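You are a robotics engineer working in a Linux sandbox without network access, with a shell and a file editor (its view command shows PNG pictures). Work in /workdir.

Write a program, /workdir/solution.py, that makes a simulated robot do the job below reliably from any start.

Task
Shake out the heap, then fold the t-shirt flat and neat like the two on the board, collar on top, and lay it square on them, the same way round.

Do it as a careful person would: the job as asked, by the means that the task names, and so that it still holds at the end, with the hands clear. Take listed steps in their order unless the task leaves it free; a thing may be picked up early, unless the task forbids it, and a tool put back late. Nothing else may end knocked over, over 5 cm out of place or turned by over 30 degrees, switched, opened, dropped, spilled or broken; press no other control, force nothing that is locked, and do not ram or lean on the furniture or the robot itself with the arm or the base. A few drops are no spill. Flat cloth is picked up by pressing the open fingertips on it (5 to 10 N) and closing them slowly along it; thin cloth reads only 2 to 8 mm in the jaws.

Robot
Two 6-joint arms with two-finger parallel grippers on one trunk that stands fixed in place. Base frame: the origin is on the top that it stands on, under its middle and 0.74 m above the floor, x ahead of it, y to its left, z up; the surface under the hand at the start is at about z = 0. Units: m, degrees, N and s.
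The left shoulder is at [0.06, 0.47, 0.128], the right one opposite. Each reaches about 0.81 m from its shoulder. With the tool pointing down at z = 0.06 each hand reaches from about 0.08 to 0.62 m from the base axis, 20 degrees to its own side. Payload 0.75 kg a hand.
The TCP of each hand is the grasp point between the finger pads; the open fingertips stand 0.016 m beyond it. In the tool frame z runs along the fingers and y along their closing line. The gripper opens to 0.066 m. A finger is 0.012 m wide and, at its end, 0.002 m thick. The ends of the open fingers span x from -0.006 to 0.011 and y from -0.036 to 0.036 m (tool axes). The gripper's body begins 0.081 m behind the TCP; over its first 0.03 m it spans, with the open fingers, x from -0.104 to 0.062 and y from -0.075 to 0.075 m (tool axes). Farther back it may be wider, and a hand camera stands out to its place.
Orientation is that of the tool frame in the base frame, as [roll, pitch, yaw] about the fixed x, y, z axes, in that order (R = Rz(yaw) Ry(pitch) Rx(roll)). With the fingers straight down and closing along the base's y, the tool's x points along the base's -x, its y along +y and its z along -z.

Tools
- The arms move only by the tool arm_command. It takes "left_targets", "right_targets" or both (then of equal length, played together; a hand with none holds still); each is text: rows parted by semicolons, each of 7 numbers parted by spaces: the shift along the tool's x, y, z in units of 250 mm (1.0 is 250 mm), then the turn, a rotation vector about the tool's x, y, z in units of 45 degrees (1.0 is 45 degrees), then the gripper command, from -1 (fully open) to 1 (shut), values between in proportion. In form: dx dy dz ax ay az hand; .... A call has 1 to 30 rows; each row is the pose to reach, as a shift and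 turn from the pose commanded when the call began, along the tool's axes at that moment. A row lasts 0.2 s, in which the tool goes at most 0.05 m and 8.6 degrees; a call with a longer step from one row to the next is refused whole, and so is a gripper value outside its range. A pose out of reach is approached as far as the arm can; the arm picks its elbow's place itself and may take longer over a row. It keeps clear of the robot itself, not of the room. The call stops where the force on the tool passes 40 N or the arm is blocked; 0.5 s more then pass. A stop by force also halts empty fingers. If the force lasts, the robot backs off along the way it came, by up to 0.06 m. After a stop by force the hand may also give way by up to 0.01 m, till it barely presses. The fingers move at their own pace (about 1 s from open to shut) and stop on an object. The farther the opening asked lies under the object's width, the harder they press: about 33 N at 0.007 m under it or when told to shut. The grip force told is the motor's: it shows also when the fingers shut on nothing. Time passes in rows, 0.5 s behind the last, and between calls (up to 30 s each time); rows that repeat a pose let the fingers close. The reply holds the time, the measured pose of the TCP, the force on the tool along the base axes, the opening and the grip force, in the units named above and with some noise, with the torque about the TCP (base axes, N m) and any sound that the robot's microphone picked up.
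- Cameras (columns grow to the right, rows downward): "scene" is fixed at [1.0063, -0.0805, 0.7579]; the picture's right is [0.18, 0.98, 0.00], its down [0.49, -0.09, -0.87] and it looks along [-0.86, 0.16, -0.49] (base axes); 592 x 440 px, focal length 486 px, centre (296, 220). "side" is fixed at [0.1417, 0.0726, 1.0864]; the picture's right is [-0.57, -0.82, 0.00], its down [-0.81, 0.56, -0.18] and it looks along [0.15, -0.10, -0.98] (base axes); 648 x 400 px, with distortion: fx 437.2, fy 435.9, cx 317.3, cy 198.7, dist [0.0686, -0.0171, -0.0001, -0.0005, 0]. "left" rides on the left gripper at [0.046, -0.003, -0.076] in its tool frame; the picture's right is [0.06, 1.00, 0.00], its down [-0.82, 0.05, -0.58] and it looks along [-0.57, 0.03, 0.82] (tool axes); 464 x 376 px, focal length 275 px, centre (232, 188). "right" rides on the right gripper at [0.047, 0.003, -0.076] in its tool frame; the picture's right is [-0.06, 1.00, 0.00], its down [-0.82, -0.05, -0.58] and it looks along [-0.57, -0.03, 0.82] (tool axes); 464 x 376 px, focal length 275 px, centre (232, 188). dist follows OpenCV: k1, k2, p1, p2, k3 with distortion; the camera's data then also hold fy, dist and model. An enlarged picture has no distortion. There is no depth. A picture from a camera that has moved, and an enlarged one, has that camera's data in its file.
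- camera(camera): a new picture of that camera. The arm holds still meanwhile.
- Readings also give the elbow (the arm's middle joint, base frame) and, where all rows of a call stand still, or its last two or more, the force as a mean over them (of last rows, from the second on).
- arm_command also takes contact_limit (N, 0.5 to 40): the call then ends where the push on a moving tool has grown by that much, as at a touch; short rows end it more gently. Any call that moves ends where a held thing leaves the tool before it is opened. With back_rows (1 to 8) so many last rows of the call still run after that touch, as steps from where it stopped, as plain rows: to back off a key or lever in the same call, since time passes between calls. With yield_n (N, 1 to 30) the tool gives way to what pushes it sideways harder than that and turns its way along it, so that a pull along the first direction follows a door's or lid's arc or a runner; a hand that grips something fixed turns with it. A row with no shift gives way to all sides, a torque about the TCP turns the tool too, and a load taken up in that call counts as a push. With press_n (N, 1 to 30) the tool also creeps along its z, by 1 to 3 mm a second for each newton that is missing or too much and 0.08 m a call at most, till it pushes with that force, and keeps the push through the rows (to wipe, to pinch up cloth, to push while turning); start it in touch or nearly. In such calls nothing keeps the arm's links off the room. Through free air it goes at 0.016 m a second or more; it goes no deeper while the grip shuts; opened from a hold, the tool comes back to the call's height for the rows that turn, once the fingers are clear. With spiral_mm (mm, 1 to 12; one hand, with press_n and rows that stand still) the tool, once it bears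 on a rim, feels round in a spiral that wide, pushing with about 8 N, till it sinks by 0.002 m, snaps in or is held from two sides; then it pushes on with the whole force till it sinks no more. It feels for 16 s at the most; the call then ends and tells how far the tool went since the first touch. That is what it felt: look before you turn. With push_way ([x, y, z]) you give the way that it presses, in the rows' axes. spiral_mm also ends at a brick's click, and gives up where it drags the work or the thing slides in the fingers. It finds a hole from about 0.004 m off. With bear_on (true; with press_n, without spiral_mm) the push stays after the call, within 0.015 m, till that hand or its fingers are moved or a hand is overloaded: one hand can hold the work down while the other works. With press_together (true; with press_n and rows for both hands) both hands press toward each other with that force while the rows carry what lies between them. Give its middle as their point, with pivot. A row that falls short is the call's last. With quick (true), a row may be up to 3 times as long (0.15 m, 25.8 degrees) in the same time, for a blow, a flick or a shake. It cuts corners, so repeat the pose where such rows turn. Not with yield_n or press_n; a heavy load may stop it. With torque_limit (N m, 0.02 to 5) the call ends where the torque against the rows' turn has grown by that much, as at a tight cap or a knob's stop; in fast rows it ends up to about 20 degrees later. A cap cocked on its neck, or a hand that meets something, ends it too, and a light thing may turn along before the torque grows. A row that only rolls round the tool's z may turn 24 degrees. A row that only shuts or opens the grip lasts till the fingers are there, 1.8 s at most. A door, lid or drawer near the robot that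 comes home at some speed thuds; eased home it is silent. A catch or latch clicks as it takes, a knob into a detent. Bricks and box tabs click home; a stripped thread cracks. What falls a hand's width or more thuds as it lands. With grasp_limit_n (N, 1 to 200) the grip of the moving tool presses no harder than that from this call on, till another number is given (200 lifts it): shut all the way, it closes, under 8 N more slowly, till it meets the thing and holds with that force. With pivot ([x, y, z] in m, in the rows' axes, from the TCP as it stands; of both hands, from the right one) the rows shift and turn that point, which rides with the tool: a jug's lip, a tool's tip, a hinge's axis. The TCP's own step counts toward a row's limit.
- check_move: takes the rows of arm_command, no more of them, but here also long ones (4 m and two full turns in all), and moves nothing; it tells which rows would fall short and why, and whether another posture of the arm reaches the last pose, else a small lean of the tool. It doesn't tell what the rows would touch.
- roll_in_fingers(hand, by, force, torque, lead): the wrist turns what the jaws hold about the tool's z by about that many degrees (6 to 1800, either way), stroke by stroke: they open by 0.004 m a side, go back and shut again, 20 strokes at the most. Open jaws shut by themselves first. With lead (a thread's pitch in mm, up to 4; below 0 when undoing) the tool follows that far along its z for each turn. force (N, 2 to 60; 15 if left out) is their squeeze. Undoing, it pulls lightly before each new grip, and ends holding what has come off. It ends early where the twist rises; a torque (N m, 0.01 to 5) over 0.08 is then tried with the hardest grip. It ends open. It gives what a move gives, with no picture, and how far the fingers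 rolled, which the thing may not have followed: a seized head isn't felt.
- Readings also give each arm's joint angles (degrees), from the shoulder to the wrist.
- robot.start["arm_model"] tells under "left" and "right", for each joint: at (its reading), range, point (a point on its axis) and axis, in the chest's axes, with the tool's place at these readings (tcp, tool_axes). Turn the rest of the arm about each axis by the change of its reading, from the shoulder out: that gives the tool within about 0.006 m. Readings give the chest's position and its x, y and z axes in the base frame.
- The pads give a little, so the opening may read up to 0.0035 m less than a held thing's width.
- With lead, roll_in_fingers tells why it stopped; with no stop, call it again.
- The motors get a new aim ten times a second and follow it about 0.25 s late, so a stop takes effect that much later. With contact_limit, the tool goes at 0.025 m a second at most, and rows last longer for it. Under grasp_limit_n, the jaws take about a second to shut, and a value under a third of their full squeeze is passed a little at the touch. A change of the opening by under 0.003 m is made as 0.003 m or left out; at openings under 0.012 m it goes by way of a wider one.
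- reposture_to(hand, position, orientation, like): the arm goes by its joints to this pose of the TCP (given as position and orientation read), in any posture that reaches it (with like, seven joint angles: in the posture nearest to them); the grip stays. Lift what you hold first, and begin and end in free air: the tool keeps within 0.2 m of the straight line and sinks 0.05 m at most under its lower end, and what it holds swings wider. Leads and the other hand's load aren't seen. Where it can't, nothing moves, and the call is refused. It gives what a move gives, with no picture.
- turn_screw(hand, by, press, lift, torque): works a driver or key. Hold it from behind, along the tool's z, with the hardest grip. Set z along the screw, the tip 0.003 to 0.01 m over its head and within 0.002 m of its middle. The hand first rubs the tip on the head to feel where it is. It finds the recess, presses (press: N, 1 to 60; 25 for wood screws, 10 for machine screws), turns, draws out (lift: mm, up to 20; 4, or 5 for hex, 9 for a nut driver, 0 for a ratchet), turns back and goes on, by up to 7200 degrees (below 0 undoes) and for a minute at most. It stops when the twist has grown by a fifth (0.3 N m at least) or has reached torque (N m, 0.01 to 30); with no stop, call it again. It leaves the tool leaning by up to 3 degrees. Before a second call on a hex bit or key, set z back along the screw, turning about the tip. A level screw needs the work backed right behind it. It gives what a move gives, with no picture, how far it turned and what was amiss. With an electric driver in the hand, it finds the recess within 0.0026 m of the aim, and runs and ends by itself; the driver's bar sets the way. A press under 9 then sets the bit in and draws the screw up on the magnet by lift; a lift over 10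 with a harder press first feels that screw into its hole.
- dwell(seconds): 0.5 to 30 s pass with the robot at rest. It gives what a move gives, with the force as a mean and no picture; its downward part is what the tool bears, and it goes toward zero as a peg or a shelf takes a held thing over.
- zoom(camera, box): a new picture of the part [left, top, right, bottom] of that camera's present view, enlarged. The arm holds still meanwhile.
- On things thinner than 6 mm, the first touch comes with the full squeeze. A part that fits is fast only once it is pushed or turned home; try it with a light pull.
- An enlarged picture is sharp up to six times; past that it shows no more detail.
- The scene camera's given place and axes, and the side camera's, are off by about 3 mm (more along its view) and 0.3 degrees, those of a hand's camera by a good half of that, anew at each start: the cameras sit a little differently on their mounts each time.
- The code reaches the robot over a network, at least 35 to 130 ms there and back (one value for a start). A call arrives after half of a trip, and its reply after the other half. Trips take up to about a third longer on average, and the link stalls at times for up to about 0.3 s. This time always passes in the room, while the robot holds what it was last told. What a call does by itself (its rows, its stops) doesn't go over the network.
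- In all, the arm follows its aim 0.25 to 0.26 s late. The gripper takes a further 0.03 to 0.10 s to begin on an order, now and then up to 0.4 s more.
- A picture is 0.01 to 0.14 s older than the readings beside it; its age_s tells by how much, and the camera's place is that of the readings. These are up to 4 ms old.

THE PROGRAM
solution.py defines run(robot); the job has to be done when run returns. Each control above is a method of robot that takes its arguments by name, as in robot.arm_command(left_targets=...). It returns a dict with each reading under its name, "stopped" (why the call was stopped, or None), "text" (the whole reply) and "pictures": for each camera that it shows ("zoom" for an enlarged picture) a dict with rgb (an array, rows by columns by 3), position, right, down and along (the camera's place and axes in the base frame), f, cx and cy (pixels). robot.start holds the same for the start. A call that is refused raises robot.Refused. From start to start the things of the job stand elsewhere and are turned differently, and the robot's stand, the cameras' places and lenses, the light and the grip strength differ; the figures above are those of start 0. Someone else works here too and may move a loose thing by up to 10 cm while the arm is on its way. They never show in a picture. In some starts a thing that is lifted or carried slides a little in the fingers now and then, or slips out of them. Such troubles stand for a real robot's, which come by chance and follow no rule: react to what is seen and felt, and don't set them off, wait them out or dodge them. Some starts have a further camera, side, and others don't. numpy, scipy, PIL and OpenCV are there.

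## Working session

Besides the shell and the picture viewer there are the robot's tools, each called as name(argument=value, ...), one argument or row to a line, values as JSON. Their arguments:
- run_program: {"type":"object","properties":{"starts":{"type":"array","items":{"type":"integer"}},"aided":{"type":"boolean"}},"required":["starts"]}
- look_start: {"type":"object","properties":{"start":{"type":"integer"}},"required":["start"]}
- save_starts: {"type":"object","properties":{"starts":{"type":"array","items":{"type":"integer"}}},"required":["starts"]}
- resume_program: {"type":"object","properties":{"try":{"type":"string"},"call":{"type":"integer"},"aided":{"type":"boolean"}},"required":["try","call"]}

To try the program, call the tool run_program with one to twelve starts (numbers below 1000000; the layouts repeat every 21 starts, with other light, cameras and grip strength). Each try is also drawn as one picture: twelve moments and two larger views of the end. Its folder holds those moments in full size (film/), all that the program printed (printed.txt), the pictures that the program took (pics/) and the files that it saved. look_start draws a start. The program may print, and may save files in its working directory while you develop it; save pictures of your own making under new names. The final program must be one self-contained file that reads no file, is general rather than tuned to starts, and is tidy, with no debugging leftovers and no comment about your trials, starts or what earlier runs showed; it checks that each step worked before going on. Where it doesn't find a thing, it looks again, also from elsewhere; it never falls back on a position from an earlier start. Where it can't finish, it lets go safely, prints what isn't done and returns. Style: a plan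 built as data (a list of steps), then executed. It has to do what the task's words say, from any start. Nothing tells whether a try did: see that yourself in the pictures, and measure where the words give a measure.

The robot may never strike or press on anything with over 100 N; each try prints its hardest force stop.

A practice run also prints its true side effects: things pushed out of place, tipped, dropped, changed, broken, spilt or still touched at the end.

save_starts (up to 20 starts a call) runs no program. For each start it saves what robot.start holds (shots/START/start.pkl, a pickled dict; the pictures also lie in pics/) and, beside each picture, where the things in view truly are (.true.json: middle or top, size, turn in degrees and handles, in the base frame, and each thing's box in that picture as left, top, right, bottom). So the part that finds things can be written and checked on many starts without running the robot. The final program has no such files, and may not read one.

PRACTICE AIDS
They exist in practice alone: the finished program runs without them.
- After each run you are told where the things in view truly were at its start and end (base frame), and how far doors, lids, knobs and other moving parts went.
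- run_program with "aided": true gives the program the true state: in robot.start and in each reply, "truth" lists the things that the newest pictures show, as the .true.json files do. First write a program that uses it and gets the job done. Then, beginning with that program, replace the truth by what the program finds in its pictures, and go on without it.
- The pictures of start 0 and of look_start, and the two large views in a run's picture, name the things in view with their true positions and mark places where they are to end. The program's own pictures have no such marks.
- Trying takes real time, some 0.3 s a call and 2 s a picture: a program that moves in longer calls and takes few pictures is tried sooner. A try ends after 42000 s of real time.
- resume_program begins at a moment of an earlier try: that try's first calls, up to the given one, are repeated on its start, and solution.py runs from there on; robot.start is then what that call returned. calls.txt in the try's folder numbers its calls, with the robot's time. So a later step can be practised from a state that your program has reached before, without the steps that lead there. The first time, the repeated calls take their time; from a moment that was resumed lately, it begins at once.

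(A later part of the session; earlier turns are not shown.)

View /workdir/start0/pics/000_side.png

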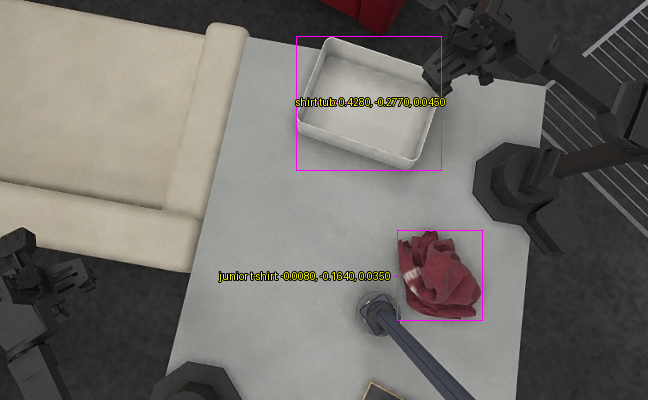

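View /workdir/start0/pics/000_scene.png

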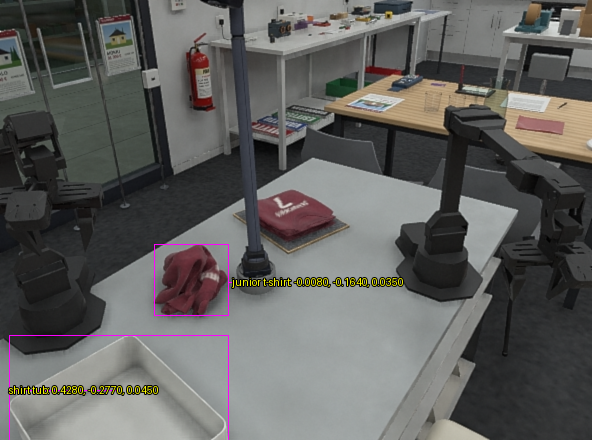

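```bash
cd /workdir && ls runs runs/006_start20 runs/006_start20/film; cat dev/e3.py; cat tmp/util.py tmp/show.py; sed -n 1,120p sim/cloth.py
```

```text
runs:
004_start9
005_start0
005_start1
005_start10
005_start12
005_start18
005_start2
005_start20
005_start24
005_start3
005_start4
005_start6
005_start9
006_start0
006_start1
006_start12
006_start14
006_start16
006_start17
006_start18
006_start20
006_start22
006_start4
006_start8
006_start9
007_start0
007_start1
007_start2
007_start3

runs/006_start20:
calls.txt
film
film.png
log.txt
pics
printed.txt
solution.py

runs/006_start20/film:
00_0s.png
01_13s.png
02_21s.png
03_27s.png
04_27s.png
05_33s.png
06_43s.png
07_43s.png
08_45s.png
09_47s.png
10_56s.png
11_56s.png
def run(robot):
    b = Bot(robot)
    key = round(float(robot.start['pictures']['scene']['position'][0]), 3), round(float(robot.start['pictures']['scene']['position'][1]), 3)
    V = VARIANTS[key]; say('variant', V)
    T = b.T(); c = np.array(T['centre']); other = {'left': 'right', 'right': 'left'}
    PARK = {'left': [0.3, 0.5, 0.3], 'right': [0.25, -0.45, 0.3]}
    def pinch(h, P, cdir=None, g0=-1):
        P = np.array([P[0], P[1], 0.024]); t = min_tilt(h, P + [0, 0, 0.1]); roll = 0
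        if t == 0 and cdir is not None:
            roll = (azim(h, P) + 90 - np.degrees(np.arctan2(cdir[1], cdir[0])) + 90) % 180 - 90
        b.play([{h: (P + [0, 0, 0.13], t, roll, g0), 'speed': 2.5}, {h: (P + [0, 0, 0.02], t), 'speed': 1}, {h: (P, t), 'n': 1}], 'pinch-down')
        R = b.R[h]
        b.rows({h: [(P, R, g0)] * 4 + [(P, R, g) for g in np.linspace(g0, 1, 5)[1:]] + [(P, R, 1)] * 2}, 'pinch', press_n=7, push_way=[float(x) for x in R.T @ [0, 0, -1]])
        b.p[h] = b.pos(h) - [0, 0, 0.003]
        b.cam(h)
    def hang(h, H, extra=None):
        p = b.p[h]
        w = [{h: (p + [0, 0, 0.15], None, None)}, {h: (p * 0.4 + np.array(H) * 0.6 + [0, 0, 0.05], 70, 0), 'speed': 1.7}, {h: (H, 105, 0), 'speed': 1.7}]
        if extra: w[0].update(extra[0]); w[1].update(extra[1])
        b.play(w, 'lift')
        H = np.array(H); w = []
        for i in range(3): w += [{h: (H - [0, 0, 0.14], 100), 'speed': 3.1}, {h: (H, 105), 'speed': 3.1}]
        b.play(w + [{h: (H,), 'n': 2}], 'shake')
        T = b.look(); K = np.array(T['own_corners'] + [T['neck']])
        say('HANG dist', np.round(np.linalg.norm(K - b.pos(h), axis=1), 3), 'z', K[:, 2])
        return K
    def rope(h, K, A, B, zend):
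        L = b.pos(h)[2] - K[:, 2].min() + 0.02; A = np.array(A); B = np.array(B)
        b.play([{h: ([*A, min(L + 0.01, 0.66)], 90)}, {h: ([*B, zend], 45)}], 'rope')
        T = b.look(); return np.array(T['own_corners'] + [T['neck']])
    def airgrab(h, P):
        P = np.array(P); P[2] = max(P[2], 0.085); a = np.radians(azim(h, P)); d = np.array([np.cos(a), np.sin(a), 0])
        b.play([{h: (P - d * 0.12 + [0, 0, 0.02], 80, 0, -1), 'speed': 2.5}], 'air-pre')
        b.cam(h)
        b.play([{h: (P + d * 0.015 + [0, 0, 0.005], 80), 'n': 3}, {h: (None,), 'n': 1}, {h: (None, None, None, 1), 'n': 6}], 'air-grab')
        b.cam(h); b.look()
    def letgo(h):
        a = np.radians(azim(h, b.p[h])); d = np.array([np.cos(a), np.sin(a), 0])
        return [{h: (None, None, None, -1), 'n': 4}, {h: (b.p[h] - d * 0.1 + [0, 0, 0.04 if b.p[h][2] < 0.5 else 0], None), 'speed': 2}]
    def spread_lay(D):
        y0 = 0.08; z = 0.52
        b.play([{'left': ([0.3, y0 + D * 0.4, z], 75, 0), 'right': ([0.3, y0 - D * 0.4, z], 75, 0), 'speed': 1.5}, {'left': ([0.3, y0 + D / 2, z], 75), 'right': ([0.3, y0 - D / 2, z], 75)}], 'spread')
        b.look(); w = []
        W = lambda x, z, t: {'left': ([x, y0 + D / 2, z], t), 'right': ([x, y0 - D / 2, z], t)}
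        for i in range(2): w += [dict(W(0.3, z - 0.13, 75), speed=3), dict(W(0.3, z, 75), speed=3)]
        b.play(w + [dict(W(0.3, z, 75), n=2)], 'shake2'); b.look()
        b.play([W(0.45, 0.46, 75), W(0.36, 0.3, 60), W(0.1, 0.05, 40)], 'lay'); b.look()
        l, r = letgo('left'), letgo('right')
        b.play([{**l[0], **r[0]}, {'left': (b.p['left'] + [0, 0.02, 0.15],), 'right': (b.p['right'] + [0, -0.02, 0.15],), 'speed': 2}, {'left': (PARK['left'], 0), 'right': (PARK['right'], 0), 'speed': 3}], 'release')
        b.look(); b.zoom('side', [0.25, 0.08, 0], 0.3); b.zoom('scene', [0.25, 0.08, 0], 0.3)
    # heap
    if V['heap'] == 'top':
        P = np.array([c[0], c[1] - 0.005, V['z']])
        b.play([{'right': (P * [1, 1, 0] + [0, 0, 0.24], 0, 0), 'speed': 2.5}, {'right': (P, 0)}, {'right': (None, None, None, 1), 'n': 7}], 'heap')
        b.cam('right')
    else:
        K = np.array(T['own_corners']); k = K[V['k']]; d = unit(c[:2] - k[:2])
        b.play([{'right': ([k[0], k[1], 0.26], 0, 0), 'speed': 2.5}], 'over')
        pinch('right', k[:2] + d * 0.015, [-d[1], d[0]])
    HR, HL = [0.24, 0.0, 0.70], [0.24, 0.02, 0.70]
    K = hang('right', HR)
    for h in ('left', 'right'):
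        o = other[h]
        if V['mode'] == 'table':
            if h == 'left': K = rope(o, K, [0.27, 0.06], [0.15, -0.22], 0.2)
            else: K = rope(o, K, [0.2, -0.06], [0.25, 0.3], 0.25)
            i = np.argmax(np.linalg.norm(K - b.pos(o), axis=1)); d = unit((b.pos(o) - K[i])[:2]); say('tip', i)
            L = np.linalg.norm(K[i] - b.pos(o))
            pinch(h, K[i][:2] + d * 0.02, [-d[1], d[0]] if V['across'] else d)
        else:
            i = np.argmin(K[:, 2]); L = np.linalg.norm(K[i] - b.pos(o))
            if V['mode'] == 'pair' and h == 'right':
                j = np.argmin(np.linalg.norm(K[:4] - b.pos(o), axis=1)); i = j ^ 1; L = np.linalg.norm(K[i] - b.pos(o)) + 0.02
            elif V['mode'] == 'pair':
                i = min(V['pair'], key=lambda i: K[i, 2])
            say('tip', i, L)
            airgrab(h, K[i] + [0, 0, 0.025])
        if h == 'left':
            b.play(letgo('right'), 'letgo')
            K = hang('left', HL, [{'right': (b.p['right'] + [0, -0.1, 0],)}, {'right': ([0.2, -0.3, 0.3], 60, 0)}])
    spread_lay(min(L - 0.03, 0.58))
    print('done', V, b.T()['lies_open'])
import pickle,numpy as np,cv2,json
def project(p,P):
    P=np.asarray(P,float)-np.asarray(p['position'])
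    z=P@np.asarray(p['along']); x=P@np.asarray(p['right'])/z; y=P@np.asarray(p['down'])/z
    if p.get('dist') is not None:
        k1,k2,p1,p2,k3=p['dist']; r=x*x+y*y; s=1+k1*r+k2*r*r+k3*r**3
        bad=r>1.5
        x,y=x*s+2*p1*x*y+p2*(r+2*x*x), y*s+p1*(r+2*y*y)+2*p2*x*y
        z=np.where(bad,-1,z)
    u=p['f']*x+p['cx']; v=p.get('fy',p['f'])*y+p['cy']
    return np.where(z>0,u,-1e4),np.where(z>0,v,-1e4)
def ortho(p,x0=-0.7,x1=0.8,y0=-0.75,y1=0.85,res=0.003,z=0.0):
    xs=np.arange(x1,x0,-res); ys=np.arange(y1,y0,-res)
    X,Y=np.meshgrid(xs,ys,indexing='ij')
    u,v=project(p,np.stack([X,Y,np.full_like(X,z)],-1))
    return cv2.remap(p['rgb'],(u-.5).astype(np.float32),(v-.5).astype(np.float32),cv2.INTER_LINEAR)
def load(s): return pickle.load(open(f'/workdir/shots/{s}/start.pkl','rb'))
def tile(ims,n):
    h=max(i.shape[0] for i in ims);w=max(i.shape[1] for i in ims)
    r=(len(ims)+n-1)//n
    o=np.zeros((r*h,n*w,3),np.uint8)
    for k,i in enumerate(ims): o[k//n*h:k//n*h+i.shape[0],k%n*w:k%n*w+i.shape[1]]=i
    return o
import sys,glob,os,re
from util import *
def sheet(run,pat,scale=.5,n=6,out='o.png',sel=None):
    ims=[]
    fs=[f for f in sorted(glob.glob(f'/workdir/runs/{run}/pics/*.png')) if re.search(pat,os.path.basename(f)) and not os.path.basename(f).startswith('000')]
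    if sel: fs=[fs[i] for i in sel if i<len(fs)]
    for f in fs:
        a=cv2.resize(cv2.imread(f),None,fx=scale,fy=scale,interpolation=cv2.INTER_AREA); cv2.putText(a,run[-2:]+':'+os.path.basename(f)[:-4],(3,14),0,.45,(0,255,255),1); ims.append(a)
    return ims
if __name__=='__main__':
    pat,scale,n=sys.argv[1],float(sys.argv[2]),int(sys.argv[3]); ims=[]
    for r in sys.argv[4:]:
        ims+=sheet(r,pat,scale)
        while len(ims)%n: ims.append(np.zeros((1,1,3),np.uint8))
    cv2.imwrite('/workdir/tmp/o.png',tile(ims,n))
import numpy as np
from jit import jit
# shirt pattern: s across, t from hem
PAT = dict(hw=0.168, L=0.44, neck=0.054, sh=0.405, pit=0.28, tipu=(0.265, 0.355), tipl=(0.212, 0.255))
def mesh(h=0.018, double=True, P=PAT):
    nx = int(round(P['hw'] / h)) * 2; na = int(round(P['pit'] / h)); nb = int(round((P['sh'] - P['pit']) / h)); ns = max(3, int(round(0.09 / h)))
    ids = {}; uv = []; tris = []; tside = []; tuv = []
    def vid(key, p):
        if key not in ids: ids[key] = len(uv); uv.append(p)
        return ids[key]
    for side in ((0, 1) if double else (0,)):
        def body(i, j):
            s = (2 * i / nx - 1) * P['hw']; a = abs(s)
            top = P['L'] - (P['L'] - P['sh']) * (a - P['neck']) / (P['hw'] - P['neck']) if a >= P['neck'] else P['L'] - (0.045 if side == 0 and double else 0.018) * np.sqrt(1 - (a / P['neck']) ** 2)
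            t = P['pit'] * j / na if j <= na else P['pit'] + (top - P['pit']) * (j - na) / nb
            seam = (i in (0, nx) and j <= na) or (j == na + nb and a >= P['neck'] - 1e-6)
            return vid(('b', i, j, 0 if seam else side), (s, t))
        def slv(sg, i, j):
            if i == 0: return body(nx if sg > 0 else 0, na + j)
            a = np.array([P['hw'], P['pit'] + (P['sh'] - P['pit']) * j / nb]); b = np.array(P['tipl']) + (np.array(P['tipu']) - P['tipl']) * j / nb
            p = a + (b - a) * i / ns
            return vid(('s', sg, i, j, 0 if j in (0, nb) else side), (sg * p[0], p[1]))
        def quad(a, b, c, d, k):
            for t in ([(a, b, c), (a, c, d)] if k % 2 else [(a, b, d), (b, c, d)]): tris.append(t); tside.append(side)
        for i in range(nx):
            for j in range(na + nb): quad(body(i, j), body(i + 1, j), body(i + 1, j + 1), body(i, j + 1), i + j + 1)
        for sg in (-1, 1):
            for i in range(ns):
                for j in range(nb): quad(slv(sg, i, j), slv(sg, i + 1, j), slv(sg, i + 1, j + 1), slv(sg, i, j + 1), i + j + (ns + nb) % 2 + 1)
    uv = np.array(uv); T = np.array(tris); tside = np.array(tside)
    u, v = uv[T[:, 1]] - uv[T[:, 0]], uv[T[:, 2]] - uv[T[:, 0]]
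    fl = ((u[:, 0] * v[:, 1] - u[:, 1] * v[:, 0]) < 0) != (tside == 1); T[fl] = T[fl][:, ::-1]
    lay = np.zeros(len(uv)); lay[np.unique(T[tside == 0])] += 1; lay[np.unique(T[tside == 1])] -= 1
    key = [ids['b', 0, 0, 0], ids['b', nx, 0, 0], ids['s', -1, ns, nb, 0], ids['s', 1, ns, nb, 0], ids['b', nx // 2, na + nb, int(double)]]
    return uv, T, tside, lay if double else lay * 0, key
broad = jit('''
def broad(X:'v',V:'v',T:'i',nt:int,TE:'i',E:'i',own:'i',LO:'v',HI:'v',head:'i',nxt:'i',ent:'i',stamp:'i',CP:'i',cap:int,UV:'v',vm:'v',tau:float,rad:float,cell:float):
    for i in range(8192): head[i]=-1
    ne=0
    nc=0
    ic=1.0/cell
    v0=vm[0]
    for t in range(nt):
        a=T[3*t]
        b=T[3*t+1]
        c=T[3*t+2]
        lo=min(min(X[a],X[b]),X[c])
        hi=max(max(X[a],X[b]),X[c])
        lo=lo+min(min(min(V[a],V[b]),V[c])-v0,0.0)*tau-rad*0.5
        hi=hi+max(max(max(V[a],V[b]),V[c])-v0,0.0)*tau+rad*0.5
        hi=min(hi,lo+0.1)
        LO[t]=lo
        HI[t]=hi
        stamp[t]=-1
        for ix in range(floor(vx(lo)*ic),floor(vx(hi)*ic)+1):
          for iy in range(floor(vy(lo)*ic),floor(vy(hi)*ic)+1):
            for iz in range(floor(vz(lo)*ic),floor(vz(hi)*ic)+1):
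                k=(ix*331+iy*23+iz*2477)&8191
                e=head[k]
                while e>=0:
                    u=ent[e]
                    e=nxt[e]
                    if u==t or stamp[u]==t: continue
                    stamp[u]=t
                    if anylt(hi,LO[u]) or anylt(HI[u],lo): continue
                    if nc>cap-20: continue
                    for w in range(2):
                        p=t
                        q=u
                        if w:
                            p=u
                            q=t
                        for j in range(3):
                            v=T[3*p+j]
                            if own[v]!=p or v==T[3*q] or v==T[3*q+1] or v==T[3*q+2]: continue
                            m=(V[v]-v0)*tau
                            if anylt(X[v]+max(m,0.0)+rad*0.5,LO[q]) or anylt(HI[q],X[v]+min(m,0.0)-rad*0.5): continue
                            CP[5*nc]=0
                            CP[5*nc+1]=v
                            CP[5*nc+2]=T[3*q]
                            CP[5*nc+3]=T[3*q+1]
                            CP[5*nc+4]=T[3*q+2]
                            nc+=1
                    for j in range(3):
                        e1=TE[3*t+j]
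                        if e1<0: continue
                        a=E[2*e1]
                        b=E[2*e1+1]
                        l1=min(X[a],X[b])+min(min(V[a],V[b])-v0,0.0)*tau-rad
                        h1=max(X[a],X[b])+max(max(V[a],V[b])-v0,0.0)*tau+rad
                        for jj in range(3):
                            e2=TE[3*u+jj]
                            if e2<0: continue
                            c=E[2*e2]
                            d=E[2*e2+1]
                            if a==c or a==d or b==c or b==d: continue
                            if anylt(h1,min(X[c],X[d])+min(min(V[c],V[d])-v0,0.0)*tau) or anylt(max(X[c],X[d])+max(max(V[c],V[d])-v0,0.0)*tau,l1): continue
                            CP[5*nc]=1
                            CP[5*nc+1]=a
                            CP[5*nc+2]=b
                            CP[5*nc+3]=c
                            CP[5*nc+4]=d
                            nc+=1
                if ne<400000:
                    ent[ne]=t
                    nxt[ne]=head[k]
                    head[k]=ne
                    ne+=1
    return nc
''')
narrow = jit('''
def narrow(X:'v',V:'v',CP:'i',nc:int,CI:'i',CW:'v',CN:'v',UV:'v',tau:float,th:float,mar:float):
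    n=0
    for k in range(nc):
        a=CP[5*k+1]
        b=CP[5*k+2]
        c=CP[5*k+3]
        d=CP[5*k+4]
        if CP[5*k]==0:
            u=X[c]-X[b]
```

```bash
cd /workdir/tmp && python show.py 'side|zoom|scene' 0.42 6 006_start20 && cat ../runs/006_start20/log.txt | cut -c1-330 | head -70
```

```text
variant {'heap': 'edge', 'k': 3, 'mode': 'pair', 'pair': [0, 1]}
[1 t=1.6 w=4] over stop=None
    r cmd=[0.053, -0.164, 0.26] p=[0.0538, -0.1702, 0.2479] dR=[-1.3, -0.9, -0.4] F=[-0.7, -5.1, -3.4] op=0.0659 gf=0.0 q=[91.8, -10.4, 0.0, 97.7, -0.9, 94.0, 0.7]
[2 t=4.1 w=21] pinch-down stop=None
    r cmd=[0.038, -0.163, 0.024] p=[0.0409, -0.1616, 0.0243] dR=[0.3, -0.8, 0.4] F=[0.7, 0.9, 2.8] op=0.0659 gf=0.0 q=[94.1, 4.5, 0.0, 126.8, -1.3, 48.4, -80.0]
[3 t=12.7 w=426] pinch stop=None
    r cmd=[0.038, -0.163, 0.024] p=[0.0416, -0.1614, 0.0219] dR=[0.4, -0.8, 0.3] F=[-1.2, -1.0, 7.6] op=0.0078 gf=11.3 q=[94.0, 4.8, 0.0, 127.0, -1.3, 47.8, -80.0]
[4 w=435] cam right
   TRUTH {'name': 'junior t-shirt', 'centre': [-0.041, -0.156, 0.034], 'corners': [[0.009, -0.231, 0.006], [0.059, -0.111, 0.001], [-0.129, -0.084, 0.011], [-0.158, -0.178, 0.01]], 'top_z': 0.118, 'own_corners': [[0.019, -0.101, 0.002], [-0.023, -0.167, 0.001], [-0.123, -0.097, 0.001], [0.051, -0.168, 0.007]], 'lies_open': 0.16,
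[5 t=16.9 w=675] lift stop=None
    r cmd=[0.24, 0.0, 0.7] p=[0.2308, 0.0063, 0.6942] dR=[-1.9, -0.1, 0.4] F=[-2.8, -5.9, -10.2] op=0.0067 gf=8.7 q=[70.6, 8.6, 0.0, 37.2, -1.9, 24.0, 0.6]
[6 t=20.8 w=847] shake stop=None
    r cmd=[0.24, 0.0, 0.7] p=[0.2311, 0.0066, 0.6931] dR=[-1.5, -0.4, 0.4] F=[-4.5, -7.2, -11.3] op=0.0067 gf=9.0 q=[70.5, 8.0, 0.0, 38.8, -1.7, 22.5, 0.3]
[7 w=854] cam scene
   TRUTH {'name': 'junior t-shirt', 'centre': [0.238, 0.053, 0.507], 'corners': [[0.333, 0.043, 0.313], [0.249, 0.141, 0.353], [0.145, 0.078, 0.361], [0.189, 0.0, 0.595]], 'top_z': 0.711, 'own_corners': [[0.248, 0.006, 0.423], [0.31, 0.067, 0.275], [0.224, 0.068, 0.304], [0.237, 0.027, 0.69]], 'lies_open': 0.1, 'neck': [0.195, 0
[8 w=860] cam side
   TRUTH {'name': 'junior t-shirt', 'centre': [0.238, 0.053, 0.507], 'corners': [[0.333, 0.043, 0.313], [0.249, 0.141, 0.353], [0.145, 0.078, 0.361], [0.189, 0.0, 0.595]], 'top_z': 0.711, 'own_corners': [[0.248, 0.006, 0.423], [0.31, 0.067, 0.275], [0.224, 0.068, 0.304], [0.237, 0.027, 0.69]], 'lies_open': 0.1, 'neck': [0.195, 0
HANG dist [0.271 0.43  0.394 0.021 0.198] z [0.423 0.275 0.304 0.69  0.5  ]
tip 1 0.429745250119184
[9 t=23.0 w=925] air-pre stop=None
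    l cmd=[0.247, 0.169, 0.32] p=[0.2503, 0.1681, 0.3228] dR=[0.5, -0.7, 0.4] F=[0.2, 0.7, 2.3] op=0.0659 gf=0.0 q=[58.1, -37.5, 0.0, 133.4, -4.0, 8.2, 3.2]
[10 w=930] cam left
   TRUTH {'name': 'junior t-shirt', 'centre': [0.238, 0.052, 0.508], 'corners': [[0.334, 0.039, 0.314], [0.251, 0.138, 0.352], [0.146, 0.074, 0.361], [0.19, 0.0, 0.595]], 'top_z': 0.711, 'own_corners': [[0.25, 0.005, 0.423], [0.312, 0.063, 0.275], [0.225, 0.065, 0.304], [0.237, 0.026, 0.69]], 'lies_open': 0.1, 'neck': [0.196, 0.
[11 t=27.0 w=1091] air-grab stop=None
    l cmd=[0.318, 0.054, 0.305] p=[0.3164, 0.0527, 0.301] dR=[1.2, -0.0, 0.3] F=[-2.5, 1.9, 0.4] op=0.0022 gf=26.3 q=[58.9, -9.6, 0.0, 112.7, -11.6, 6.1, 11.2]
[12 w=1098] cam left
   TRUTH {'name': 'junior t-shirt', 'centre': [0.24, 0.047, 0.508], 'corners': [[0.348, 0.017, 0.318], [0.286, 0.102, 0.346], [0.148, 0.085, 0.364], [0.19, -0.001, 0.596]], 'top_z': 0.712, 'own_corners': [[0.25, 0.004, 0.424], [0.328, 0.047, 0.275], [0.223, 0.057, 0.304], [0.237, 0.026, 0.691]], 'lies_open': 0.1, 'neck': [0.196,
[13 w=1106] cam scene
   TRUTH {'name': 'junior t-shirt', 'centre': [0.24, 0.047, 0.508], 'corners': [[0.348, 0.017, 0.318], [0.286, 0.102, 0.346], [0.148, 0.085, 0.364], [0.19, -0.001, 0.596]], 'top_z': 0.712, 'own_corners': [[0.25, 0.004, 0.424], [0.328, 0.047, 0.275], [0.223, 0.057, 0.304], [0.237, 0.026, 0.691]], 'lies_open': 0.1, 'neck': [0.196,
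[14 w=1114] cam side
   TRUTH {'name': 'junior t-shirt', 'centre': [0.24, 0.047, 0.508], 'corners': [[0.348, 0.017, 0.318], [0.286, 0.102, 0.346], [0.148, 0.085, 0.364], [0.19, -0.001, 0.596]], 'top_z': 0.712, 'own_corners': [[0.25, 0.004, 0.424], [0.328, 0.047, 0.275], [0.223, 0.057, 0.304], [0.237, 0.026, 0.691]], 'lies_open': 0.1, 'neck': [0.196,
[15 t=29.8 w=1231] letgo stop=None
    r cmd=[0.204, -0.093, 0.7] p=[0.1972, -0.0905, 0.6991] dR=[-0.5, -0.9, 0.3] F=[1.5, 3.9, 6.3] op=0.0655 gf=0.0 q=[70.6, -13.7, 0.0, 64.1, -2.8, 17.8, 1.3]
[16 t=33.0 w=1304] lift stop=None
    l cmd=[0.24, 0.02, 0.7] p=[0.2354, 0.0117, 0.6929] dR=[2.3, -0.2, 0.5] F=[-2.1, 6.7, -9.4] op=0.0022 gf=25.8 q=[69.7, 6.7, 0.0, 36.4, -3.0, 31.0, 1.0]
    r cmd=[0.2, -0.3, 0.3] p=[0.2011, -0.3005, 0.307] dR=[0.2, -0.9, 0.1] F=[1.7, 0.3, 2.4] op=0.0655 gf=0.1 q=[49.8, -63.1, 0.0, 136.1, 0.7, 46.3, -1.5]
[17 t=37.2 w=1401] shake stop=None
    l cmd=[0.24, 0.02, 0.7] p=[0.2355, 0.01, 0.6933] dR=[1.6, -0.9, -0.4] F=[-2.3, 7.4, -9.9] op=0.0022 gf=26.2 q=[69.2, 6.4, 0.0, 37.6, -0.3, 29.2, -1.3]
[18 w=1405] cam scene
   TRUTH {'name': 'junior t-shirt', 'centre': [0.231, -0.008, 0.413], 'corners': [[0.334, -0.057, 0.415], [0.27, 0.091, 0.355], [0.133, 0.031, 0.214], [0.189, -0.07, 0.207]], 'top_z': 0.703, 'own_corners': [[0.329, -0.065, 0.408], [0.251, -0.01, 0.677], [0.273, 0.036, 0.356], [0.283, -0.058, 0.204]], 'lies_open': 0.12, 'neck': [
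[19 w=1409] cam side
   TRUTH {'name': 'junior t-shirt', 'centre': [0.231, -0.008, 0.413], 'corners': [[0.334, -0.057, 0.415], [0.27, 0.091, 0.355], [0.133, 0.031, 0.214], [0.189, -0.07, 0.207]], 'top_z': 0.703, 'own_corners': [[0.329, -0.065, 0.408], [0.251, -0.01, 0.677], [0.273, 0.036, 0.356], [0.283, -0.058, 0.204]], 'lies_open': 0.12, 'neck': [
HANG dist [0.309 0.03  0.34  0.496 0.456] z [0.408 0.677 0.356 0.204 0.245]
tip 0 0.32945652360226635
[20 t=38.7 w=1433] air-pre stop=None
    r cmd=[0.263, -0.165, 0.453] p=[0.2578, -0.1677, 0.4433] dR=[-1.1, 0.2, -0.1] F=[-2.7, -2.3, -4.0] op=0.0655 gf=0.0 q=[57.5, -35.5, 0.0, 111.1, -3.1, 25.4, 2.6]
[21 w=1438] cam right
   TRUTH {'name': 'junior t-shirt', 'centre': [0.231, -0.004, 0.413], 'corners': [[0.331, -0.06, 0.408], [0.285, 0.093, 0.358], [0.142, 0.042, 0.213], [0.179, -0.068, 0.208]], 'top_z': 0.703, 'own_corners': [[0.331, -0.06, 0.408], [0.251, -0.01, 0.677], [0.281, 0.038, 0.358], [0.272, -0.06, 0.202]], 'lies_open': 0.13, 'neck': [0
[22 t=42.7 w=1529] air-grab stop=None
    r cmd=[0.337, -0.053, 0.438] p=[0.3327, -0.0512, 0.434] dR=[-1.1, 0.0, 0.2] F=[-3.1, -2.9, 0.6] op=0.0015 gf=25.8 q=[57.2, -10.1, 0.0, 92.9, -2.2, 18.2, 1.6]
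[23 w=1535] cam right
   TRUTH {'name': 'junior t-shirt', 'centre': [0.234, -0.005, 0.414], 'corners': [[0.36, -0.018, 0.425], [0.276, 0.094, 0.358], [0.141, 0.035, 0.231], [0.238, -0.086, 0.201]], 'top_z': 0.704, 'own_corners': [[0.357, -0.028, 0.419], [0.251, -0.01, 0.678], [0.281, 0.04, 0.358], [0.278, -0.066, 0.204]], 'lies_open': 0.13, 'neck': [
[24 w=1540] cam scene
   TRUTH {'name': 'junior t-shirt', 'centre': [0.234, -0.005, 0.414], 'corners': [[0.36, -0.018, 0.425], [0.276, 0.094, 0.358], [0.141, 0.035, 0.231], [0.238, -0.086, 0.201]], 'top_z': 0.704, 'own_corners': [[0.357, -0.028, 0.419], [0.251, -0.01, 0.678], [0.281, 0.04, 0.358], [0.278, -0.066, 0.204]], 'lies_open': 0.13, 'neck': [
[25 w=1545] cam side
   TRUTH {'name': 'junior t-shirt', 'centre': [0.234, -0.005, 0.414], 'corners': [[0.36, -0.018, 0.425], [0.276, 0.094, 0.358], [0.141, 0.035, 0.231], [0.238, -0.086, 0.201]], 'top_z': 0.704, 'own_corners': [[0.357, -0.028, 0.419], [0.251, -0.01, 0.678], [0.281, 0.04, 0.358], [0.278, -0.066, 0.204]], 'lies_open': 0.13, 'neck': [
[26 t=44.7 w=1596] spread stop=None
    l cmd=[0.3, 0.23, 0.52] p=[0.2973, 0.2258, 0.5145] dR=[0.8, -0.6, -0.2] F=[2.0, -1.3, 4.4] op=0.0022 gf=25.9 q=[47.0, -31.9, 0.0, 90.5, -2.7, 47.5, 1.3]
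    r cmd=[0.3, -0.07, 0.52] p=[0.2933, -0.065, 0.5166] dR=[-0.9, -0.5, 0.4] F=[2.1, 4.2, 4.4] op=0.0015 gf=25.8 q=[60.7, -9.2, 0.0, 71.4, -2.0, 44.5, 0.9]
[27 w=1602] cam scene
   TRUTH {'name': 'junior t-shirt', 'centre': [0.309, 0.114, 0.284], 'corners': [[0.398, -0.054, 0.155], [0.308, 0.316, 0.196], [0.265, 0.326, 0.185], [0.3, -0.057, 0.515]], 'top_z': 0.53, 'own_corners': [[0.317, -0.046, 0.503], [0.312, 0.22, 0.489], [0.312, 0.306, 0.189], [0.377, -0.063, 0.145]], 'lies_open': 0.16, 'neck': [0.3
[28 w=1609] cam side
   TRUTH {'name': 'junior t-shirt', 'centre': [0.309, 0.114, 0.284], 'corners': [[0.398, -0.054, 0.155], [0.308, 0.316, 0.196], [0.265, 0.326, 0.185], [0.3, -0.057, 0.515]], 'top_z': 0.53, 'own_corners': [[0.317, -0.046, 0.503], [0.312, 0.22, 0.489], [0.312, 0.306, 0.189], [0.377, -0.063, 0.145]], 'lies_open': 0.16, 'neck': [0.3
[29 t=47.1 w=1673] shake2 stop=None
    l cmd=[0.3, 0.23, 0.52] p=[0.3015, 0.2339, 0.508] dR=[1.2, -0.4, -0.5] F=[-1.7, 1.3, -5.1] op=0.0022 gf=25.9 q=[43.2, -32.7, 0.0, 92.2, 2.5, 47.1, -3.5]
    r cmd=[0.3, -0.07, 0.52] p=[0.2948, -0.0723, 0.5115] dR=[-1.2, -0.1, 0.1] F=[-3.7, -3.1, -6.1] op=0.0015 gf=26.4 q=[59.8, -10.6, 0.0, 73.6, -1.2, 44.0, 0.3]
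[30 w=1678] cam scene
   TRUTH {'name': 'junior t-shirt', 'centre': [0.293, 0.111, 0.276], 'corners': [[0.356, -0.058, 0.139], [0.28, 0.276, 0.273], [0.212, 0.247, 0.171], [0.322, -0.084, 0.139]], 'top_z': 0.522, 'own_corners': [[0.318, -0.051, 0.495], [0.316, 0.228, 0.483], [0.252, 0.267, 0.17], [0.334, -0.068, 0.134]], 'lies_open': 0.15, 'neck': [0
[31 w=1683] cam side
   TRUTH {'name': 'junior t-shirt', 'centre': [0.293, 0.111, 0.276], 'corners': [[0.356, -0.058, 0.139], [0.28, 0.276, 0.273], [0.212, 0.247, 0.171], [0.322, -0.084, 0.139]], 'top_z': 0.522, 'own_corners': [[0.318, -0.051, 0.495], [0.316, 0.228, 0.483], [0.252, 0.267, 0.17], [0.334, -0.068, 0.134]], 'lies_open': 0.15, 'neck': [0
```

View /workdir/tmp/o.png

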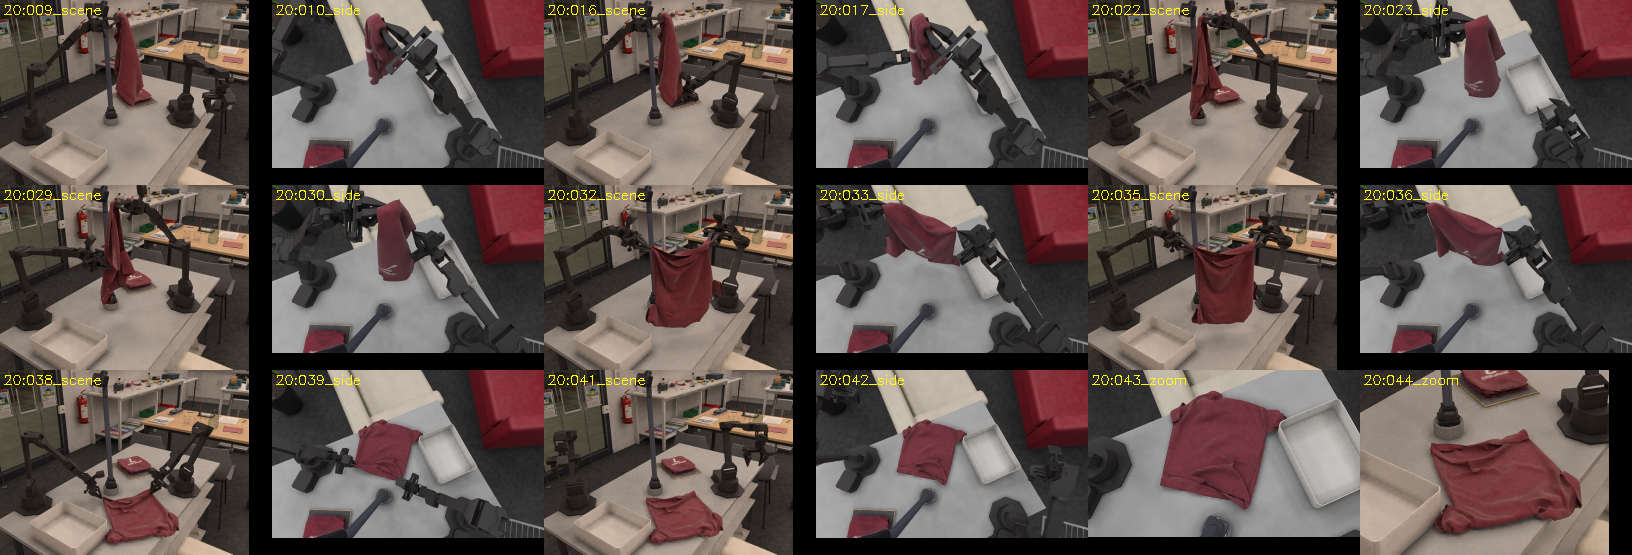

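```bash
cd /workdir && for r in runs/006_*; do echo "== $r $(head -1 $r/log.txt)"; grep -A1 -E '\] (heap|pinch) ' $r/log.txt | grep -v '^--' | cut -c1-130 | head -4; grep HANG $r/log.txt | cut -c1-110; done; cat runs/006_start20/printed.txt | tail -5 | cut -c1-1500
```

```text
== runs/006_start0 variant {'heap': 'top', 'z': 0.095, 'mode': 'table', 'across': 1}
[1 t=8.8 w=209] heap stop=None
    r cmd=[-0.008, -0.169, 0.095] p=[-0.0051, -0.1727, 0.0923] dR=[-0.4, -0.9, -0.3] F=[-0.6, -0.2, 1.0] op=0.0049 gf=4.0 q=[102.8
[11 t=31.6 w=1053] pinch stop=None
    l cmd=[0.257, -0.127, 0.024] p=[0.2556, -0.131, 0.0224] dR=[-0.9, -1.3, -0.4] F=[-1.5, -0.6, 9.2] op=0.0076 gf=10.2 q=[72.2, 4
HANG dist [0.239 0.177 0.247 0.278 0.235] z [0.457 0.533 0.456 0.43  0.496]
HANG dist [0.426 0.348 0.021 0.221 0.024] z [0.26  0.359 0.682 0.465 0.706]
== runs/006_start1 variant {'heap': 'top', 'z': 0.11, 'mode': 'table', 'across': 0}
[1 t=5.0 w=75] heap stop=None
    r cmd=[0.027, -0.204, 0.11] p=[0.0308, -0.2073, 0.1094] dR=[0.0, -1.0, 0.1] F=[-0.4, 0.1, 0.7] op=0.0034 gf=33.5 q=[97.1, -12.
[11 t=28.3 w=901] pinch stop=None
    l cmd=[0.26, -0.117, 0.024] p=[0.2598, -0.1198, 0.0261] dR=[-0.4, -0.9, -0.3] F=[-1.9, 0.4, 9.4] op=0.005 gf=7.3 q=[71.5, 49.0
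HANG dist [0.231 0.186 0.257 0.286 0.242] z [0.473 0.525 0.458 0.425 0.492]
HANG dist [0.112 0.087 0.071 0.087 0.012] z [0.002 0.003 0.001 0.004 0.045]
== runs/006_start12 variant {'heap': 'top', 'z': 0.11, 'mode': 'air'}
[1 t=8.8 w=202] heap stop=None
    r cmd=[-0.041, -0.16, 0.11] p=[-0.0377, -0.1594, 0.1045] dR=[-0.5, -1.0, 0.1] F=[0.6, -0.6, -0.2] op=0.0045 gf=7.8 q=[108.0, -
HANG dist [0.227 0.208 0.276 0.288 0.245] z [0.5   0.488 0.418 0.418 0.447]
HANG dist [0.437 0.322 0.035 0.197 0.012] z [0.252 0.375 0.659 0.489 0.694]
== runs/006_start14 variant {'heap': 'edge', 'k': 2, 'mode': 'air'}
[3 t=12.4 w=354] pinch stop=None
    r cmd=[0.097, -0.247, 0.024] p=[0.1002, -0.2464, 0.0185] dR=[0.3, -0.8, 0.1] F=[-1.8, -0.5, 8.8] op=0.008 gf=9.8 q=[80.4, -8.1
HANG dist [0.124 0.062 0.006 0.362 0.182] z [0.57  0.639 0.694 0.338 0.511]
HANG dist [0.697 0.69  0.698 0.717 0.698] z [0.01  0.007 0.003 0.017 0.002]
== runs/006_start16 variant {'heap': 'edge', 'k': 2, 'mode': 'air'}
[3 t=8.3 w=168] pinch stop=None
    r cmd=[-0.111, -0.106, 0.024] p=[-0.1051, -0.1022, 0.0181] dR=[0.3, -1.1, 0.1] F=[1.6, -1.7, 8.6] op=0.0089 gf=23.9 q=[114.8, 
HANG dist [0.189 0.124 0.019 0.43  0.257] z [0.547 0.583 0.709 0.265 0.447]
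HANG dist [0.151 0.093 0.265 0.028 0.119] z [0.542 0.644 0.59  0.668 0.694]
== runs/006_start17 variant {'heap': 'top', 'z': 0.1, 'mode': 'pair', 'pair': [0, 1]}
[1 t=8.8 w=213] heap stop=None
    r cmd=[-0.041, -0.16, 0.1] p=[-0.0381, -0.1609, 0.0986] dR=[-0.3, -0.9, -0.0] F=[0.7, -0.7, 1.0] op=0.0041 gf=7.2 q=[108.1, -0
HANG dist [0.206 0.193 0.278 0.269 0.244] z [0.503 0.508 0.416 0.44  0.451]
HANG dist [0.02  0.239 0.492 0.08  0.286] z [0.677 0.462 0.202 0.626 0.409]
== runs/006_start18 variant {'heap': 'top', 'z': 0.1, 'mode': 'pair', 'pair': [2, 3]}
[1 t=5.2 w=63] heap stop=None
    r cmd=[-0.041, -0.16, 0.1] p=[-0.0386, -0.1588, 0.0977] dR=[-0.1, -1.1, 0.2] F=[0.0, 0.0, 2.0] op=0.0039 gf=33.1 q=[108.2, -0.
HANG dist [0.226 0.176 0.239 0.269 0.22 ] z [0.498 0.537 0.469 0.445 0.488]
HANG dist [0.373 0.544 0.508 0.037 0.276] z [0.332 0.153 0.186 0.675 0.418]
== runs/006_start20 variant {'heap': 'edge', 'k': 3, 'mode': 'pair', 'pair': [0, 1]}
[3 t=12.7 w=426] pinch stop=None
    r cmd=[0.038, -0.163, 0.024] p=[0.0416, -0.1614, 0.0219] dR=[0.4, -0.8, 0.3] F=[-1.2, -1.0, 7.6] op=0.0078 gf=11.3 q=[94.0, 4.
HANG dist [0.271 0.43  0.394 0.021 0.198] z [0.423 0.275 0.304 0.69  0.5  ]
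HANG dist [0.309 0.03  0.34  0.496 0.456] z [0.408 0.677 0.356 0.204 0.245]
== runs/006_start22 variant {'heap': 'edge', 'k': 2, 'mode': 'pair', 'pair': [2, 3]}
[3 t=13.0 w=328] pinch stop=None
    r cmd=[0.097, -0.247, 0.024] p=[0.1015, -0.2443, 0.0182] dR=[0.8, -1.1, 0.1] F=[1.1, 0.9, 9.9] op=0.0072 gf=4.1 q=[80.4, -8.0,
HANG dist [0.461 0.287 0.022 0.446 0.226] z [0.237 0.411 0.693 0.253 0.478]
HANG dist [0.03  0.243 0.459 0.02  0.209] z [0.665 0.482 0.237 0.694 0.489]
== runs/006_start4 variant {'heap': 'top', 'z': 0.08, 'mode': 'table', 'across': 1}
[1 t=9.0 w=258] heap stop=None
    r cmd=[-0.041, -0.16, 0.08] p=[-0.0382, -0.1586, 0.0768] dR=[-0.2, -1.1, 0.2] F=[-1.0, 1.6, 1.5] op=0.0076 gf=11.0 q=[108.1, 1
[11 t=32.3 w=1302] pinch stop=None
    l cmd=[0.166, -0.094, 0.024] p=[0.1688, -0.0948, 0.0242] dR=[-0.3, -1.1, 0.0] F=[-0.3, -1.7, 8.5] op=0.0043 gf=4.2 q=[79.5, 48
HANG dist [0.169 0.097 0.261 0.243 0.232] z [0.571 0.607 0.454 0.46  0.465]
HANG dist [0.054 0.085 0.022 0.093 0.07 ] z [0.016 0.017 0.046 0.008 0.002]
== runs/006_start8 variant {'heap': 'top', 'z': 0.095, 'mode': 'air'}
[1 t=9.0 w=200] heap stop=None
    r cmd=[0.027, -0.204, 0.095] p=[0.0303, -0.2087, 0.0915] dR=[-0.4, -0.9, 0.0] F=[0.2, 2.4, 1.7] op=0.0061 gf=7.4 q=[97.1, -11.
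HANG dist [0.231 0.178 0.242 0.265 0.218] z [0.46  0.512 0.47  0.424 0.502]
HANG dist [0.362 0.529 0.492 0.015 0.243] z [0.342 0.176 0.213 0.7   0.466]
== runs/006_start9 variant {'heap': 'edge', 'k': 3, 'mode': 'table', 'across': 1}
[3 t=8.2 w=202] pinch stop=None
    r cmd=[0.038, -0.163, 0.024] p=[0.0424, -0.1615, 0.0239] dR=[0.4, -0.9, 0.3] F=[0.0, 2.6, 8.3] op=0.0099 gf=25.7 q=[93.9, 4.6,
[13 t=28.5 w=1139] pinch stop=None
    l cmd=[0.193, 0.036, 0.024] p=[0.2019, 0.0379, 0.019] dR=[-0.1, -1.3, 0.0] F=[2.1, -3.3, 8.0] op=0.0034 gf=26.3 q=[72.3, 27.6,
HANG dist [0.2   0.317 0.303 0.021 0.152] z [0.5   0.386 0.409 0.693 0.556]
HANG dist [0.192 0.076 0.02  0.305 0.138] z [0.004 0.008 0.038 0.016 0.002]
done {'heap': 'edge', 'k': 3, 'mode': 'pair', 'pair': [0, 1]} 0.71
```

```bash
cd /workdir && grep TRUTH runs/006_start20/log.txt | tail -1 | cut -c1-1500; sed -n 225,353p sim/cloth.py; cat tmp/v11.py
```

```text
   TRUTH {'name': 'junior t-shirt', 'centre': [0.302, 0.118, 0.006], 'corners': [[0.46, -0.086, 0.007], [0.395, 0.309, -0.027], [0.072, 0.24, 0.015], [0.095, -0.067, 0.027]], 'top_z': 0.036, 'own_corners': [[0.119, -0.074, 0.016], [0.111, 0.243, 0.015], [0.389, 0.308, -0.043], [0.455, -0.07, 0.017]], 'lies_open': 0.71, 'neck': [0.431, 0.151, 0.004]}
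            m=vw(nn)-dot(d,nn)
            if m<=0.0: continue
            x0=P[a]
            d-=(P[b]-x0)*vy(w)+(P[c]-x0)*vz(w)+(P[e]-x0)*vw(w)
            nn*=vec(1.0,1.0,1.0)
            d-=nn*dot(d,nn)
            d=nn*m-d*min(1.0,mu*m/(sqrt(dot(d,d))+1e-12))
            u=w*vec(W[a],W[b],W[c],W[e])
            l=u*w
            d/=vx(l)+vy(l)+vz(l)+vw(l)+0.02
            X[a]+=d*vx(u)
            X[b]+=d*vy(u)
            X[c]+=d*vz(u)
            X[e]+=d*vw(u)
        for i in range(n):
            x0=X[i]
            nn=PN[i]
            m=GZ[i]-dot(x0,nn)
            if m>0.0 and W[i]>0.0:
                d=x0-P[i]
                d-=nn*dot(d,nn)
                x0+=nn*m-d*min(1.0,mug*m/(sqrt(dot(d,d))+1e-12))
                X[i]=x0
            V[i]=(x0-P[i])*idt
    return 0
''')
# nearest obstacle plane per vertex. boxes: centre, (cos,sin,0), half sizes, (radius of rounding)
obst = jit('''
def obst(X:'v',n:int,O:'v',no:int,GZ:'f',PN:'v',th:float):
    for i in range(n):
        best=9.0
        x=X[i]
        bn=vec(0.0,0.0,1.0)
        for k in range(no):
            r=x-O[5*k]
            q=vec(dot(r,O[5*k+1]),dot(r,O[5*k+2]),dot(r,O[5*k+3]))
            h=O[5*k+4]
            rad=vw(h)
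            d=(q-max(min(q,h),-h))*vec(1.0,1.0,1.0)
            l=sqrt(dot(d,d))
            if l-rad>=best: continue
            if l<1e-6:
                e=h-abs(q)
                d=vec(0.0,0.0,1.0)
                l=-vz(e)
                if -vx(e)>l:
                    l=-vx(e)
                    d=vec(vx(q)/(abs(vx(q))+1e-12),0.0,0.0)
                if -vy(e)>l:
                    l=-vy(e)
                    d=vec(0.0,vy(q)/(abs(vy(q))+1e-12),0.0)
            else: d=d/l
            best=l-rad
            bn=O[5*k+1]*vx(d)+O[5*k+2]*vy(d)+O[5*k+3]*vz(d)
        PN[i]=bn
        GZ[i]=dot(x,bn)+min(th-best,0.0004)
    return 0
''')
def v4(a):
    a = np.asarray(a, 'f4'); o = np.zeros(a.shape[:-1] + (4,), 'f4'); o[..., :a.shape[-1]] = a; return o
class Cloth:
    def __init__(s, h=0.018, double=True, bend=0.02, mu=0.5, mug=0.5, th=0.0025, shear=0.25, comp=0.05):
        s.uv, T, s.tside, s.lay, s.key = mesh(h, double); s.T = np.ascontiguousarray(T, 'i4'); n = s.n = len(s.uv); s.h = h; s.double = double
        s.mu, s.mug, s.th, s.bend = mu, mug, th, bend
        ed = {}
        for t, tri in enumerate(T):
            for j in range(3): ed.setdefault(tuple(sorted((tri[j], tri[(j + 1) % 3]))), []).append((t, j))
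        keys = list(ed); np.random.RandomState(0).shuffle(keys); s.E = np.array(keys, 'i4'); s.TE = -np.ones((len(T), 3), 'i4'); B = []; K = []
        for e, k in enumerate(keys):
            l = ed[k]; s.TE[l[0]] = e
            if len(l) == 2 and s.tside[l[0][0]] == s.tside[l[1][0]]:
                q = [*k] + [T[t][(j + 2) % 3] for t, j in l]; w = np.linalg.svd(np.vstack([np.ones(4), s.uv[q].T]))[2][-1]; B.append(q); K.append(w)
        s.B = np.array(B, 'i4'); s.BK = np.array(K, 'f4')
        d = s.uv[s.E[:, 0]] - s.uv[s.E[:, 1]]; L = np.linalg.norm(d, axis=1); diag = np.abs(d).min(1) > 0.45 * np.abs(d).max(1)
        s.EL = v4(np.stack([L, np.where(diag, shear, 1.0), np.where(diag, comp * shear, comp)], 1))
        s.own = np.zeros(n, 'i4'); s.own[T.ravel()] = np.repeat(np.arange(len(T)), 3)
        z = lambda *a: np.zeros(a, 'f4'); zi = lambda *a: np.zeros(a, 'i4'); s.cap = 300000
        s.X, s.P, s.V, s.PN, s.GZ = z(n, 4), z(n, 4), z(n, 4), z(n, 4), z(n); s.W = np.ones(n, 'f4'); s.UV = v4(s.uv)
        s.LO, s.HI, s.head, s.nxt, s.ent, s.stamp = z(len(T), 4), z(len(T), 4), zi(8192), zi(400000), zi(400000), zi(len(T))
        s.CP, s.CI, s.CW, s.CN = zi(s.cap * 5), zi(s.cap * 4), z(s.cap, 4), z(s.cap, 4); s.O = z(0, 5, 4); s.still = 0
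    def flat(s, c=(0, 0), ang=0, up=True):
        a = np.radians(ang); e = np.array([np.cos(a), np.sin(a)]); r = np.array([e[1], -e[0]]) * (1 if up else -1)
        s.X[:, :2] = np.array(c) + np.outer(s.uv[:, 1] - 0.22, e) + np.outer(s.uv[:, 0], r); s.X[:, 2] = 0.004 + s.lay * 0.0013 * (1 if up else -1); s.V[:] = 0; s.still = 0
    def boxes(s, bs):
        s.O = np.array([[[*c, 0], [*R[:, 0], 0], [*R[:, 1], 0], [*R[:, 2], 0], [*h, r]] for c, R, h, r in bs], 'f4')
    def step(s, ai=None, target=None, tet=(), T=0.02, dt=0.001, inner=4):
        if ai is None or not len(ai):
            if s.still > 12: return
            ai = np.zeros(0, 'i4'); av = np.zeros((0, 4), 'f4')
        else: ai = np.asarray(ai, 'i4'); av = v4((target - s.X[ai, :3]) / T); s.still = 0
        s.W[:] = 1; s.W[ai] = 0
        TI = np.array([t[0] for t in tet], 'i4'); TD = np.array([t[1] for t in tet], 'f4')
        X0 = s.X.copy(); vm = s.V.mean(0, keepdims=True)
        nc = broad(s.X, s.V, s.T, len(s.T), s.TE, s.E, s.own, s.LO, s.HI, s.head, s.nxt, s.ent, s.stamp, s.CP, s.cap, s.UV, vm, T, s.th + 0.002, s.h * 1.7)
        for i in range(round(T / dt / inner)):
            m = narrow(s.X, s.V, s.CP, nc, s.CI, s.CW, s.CN, s.UV, inner * dt, s.th, 0.0008)
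            obst(s.X, s.n, s.O, len(s.O), s.GZ, s.PN, s.th / 2)
            sub(s.X, s.P, s.V, s.W, s.n, s.E, s.EL, len(s.E), s.B, s.BK, len(s.B), s.CI, s.CW, s.CN, m, ai, av, len(ai), TI, TD, len(TI), s.GZ, s.PN, inner, dt, 1 - 1.5 * dt, 0.06, s.bend, s.mu, s.mug)
        s.stat = nc, m
        s.still = s.still + 1 if np.percentile(np.abs(s.X - X0).max(1), 98) < 0.012 * T else 0
raster = jit('''
def raster(Q:'v',T:'i',nt:int,Z:'f',ID:'i',BA:'v',w:int,h:int):
    for t in range(nt):
        a=Q[T[3*t]]
        b=Q[T[3*t+1]]
        c=Q[T[3*t+2]]
        if vz(min(min(a,b),c))<=0.0: continue
        lo=max(min(min(a,b),c),0.0)
        hi=min(max(max(a,b),c),vec(w-1,h-1,0.0))
        u=b-a
        v=c-a
        de=vx(u)*vy(v)-vy(u)*vx(v)
        if abs(de)<1e-9 or vx(lo)>w or vy(lo)>h: continue
        de=1.0/de
        for y in range(floor(vy(lo)),floor(vy(hi))+1):
            for x in range(floor(vx(lo)),floor(vx(hi))+1):
                px=x+0.5-vx(a)
                py=y+0.5-vy(a)
                s=(px*vy(v)-py*vx(v))*de
                r=(py*vx(u)-px*vy(u))*de
                if s<0.0 or r<0.0 or s+r>1.0: continue
                z=vz(a+u*s+v*r)
                k=y*w+x
                if z>Z[k]:
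                    Z[k]=z
                    ID[k]=t
                    BA[k]=vec(1.0-s-r,s,r)
    return 0
''')
import sys,glob,os,time,json,ast,pickle
for f in ('a_base','b_arms','c_eyes','d_shape'): exec(open(f'/workdir/src/{f}.py').read())
from util import load,tile,ortho
class R:
    def __init__(s,S): s.start=S; s.now=S
    def camera(s,camera): return s.now
for s in (0,1,4,9,12,18,20):
    T=[ast.literal_eval(l.strip()[6:]) for l in open(f'/workdir/runs/006_start{s}/log.txt') if 'folded junior' in l]; t=[t for t in T if t['centre'][2]>.03][0]
    S=load(s); r=R(S); A=Arms(r); e=Eyes(r,A); e.survey(); G=[]
    for tag,p,rd in pickle.load(open(f'/workdir/runs/005_start{s}/rec.pkl','rb')):
        if tag=='pile': A.reading=rd; G.append(Glimpse(Sight(p,.045,[]),e.tint,A.measured('left')[:3],t['centre'][:2]))
    t0=time.time(); F=Frame(t['centre'][:2],t['yaw']+90)
    for g in (G,G[:1],G[1:2],G[1:]):
        f,size,tilt=fit_pile(g); print(s,len(g),np.round(F.local(f.origin)*1000),round(f.angle-F.angle,1),size.round(3),np.degrees(tilt).round(1),[len(x.rays) for x in g],round(time.time()-t0,2))
```

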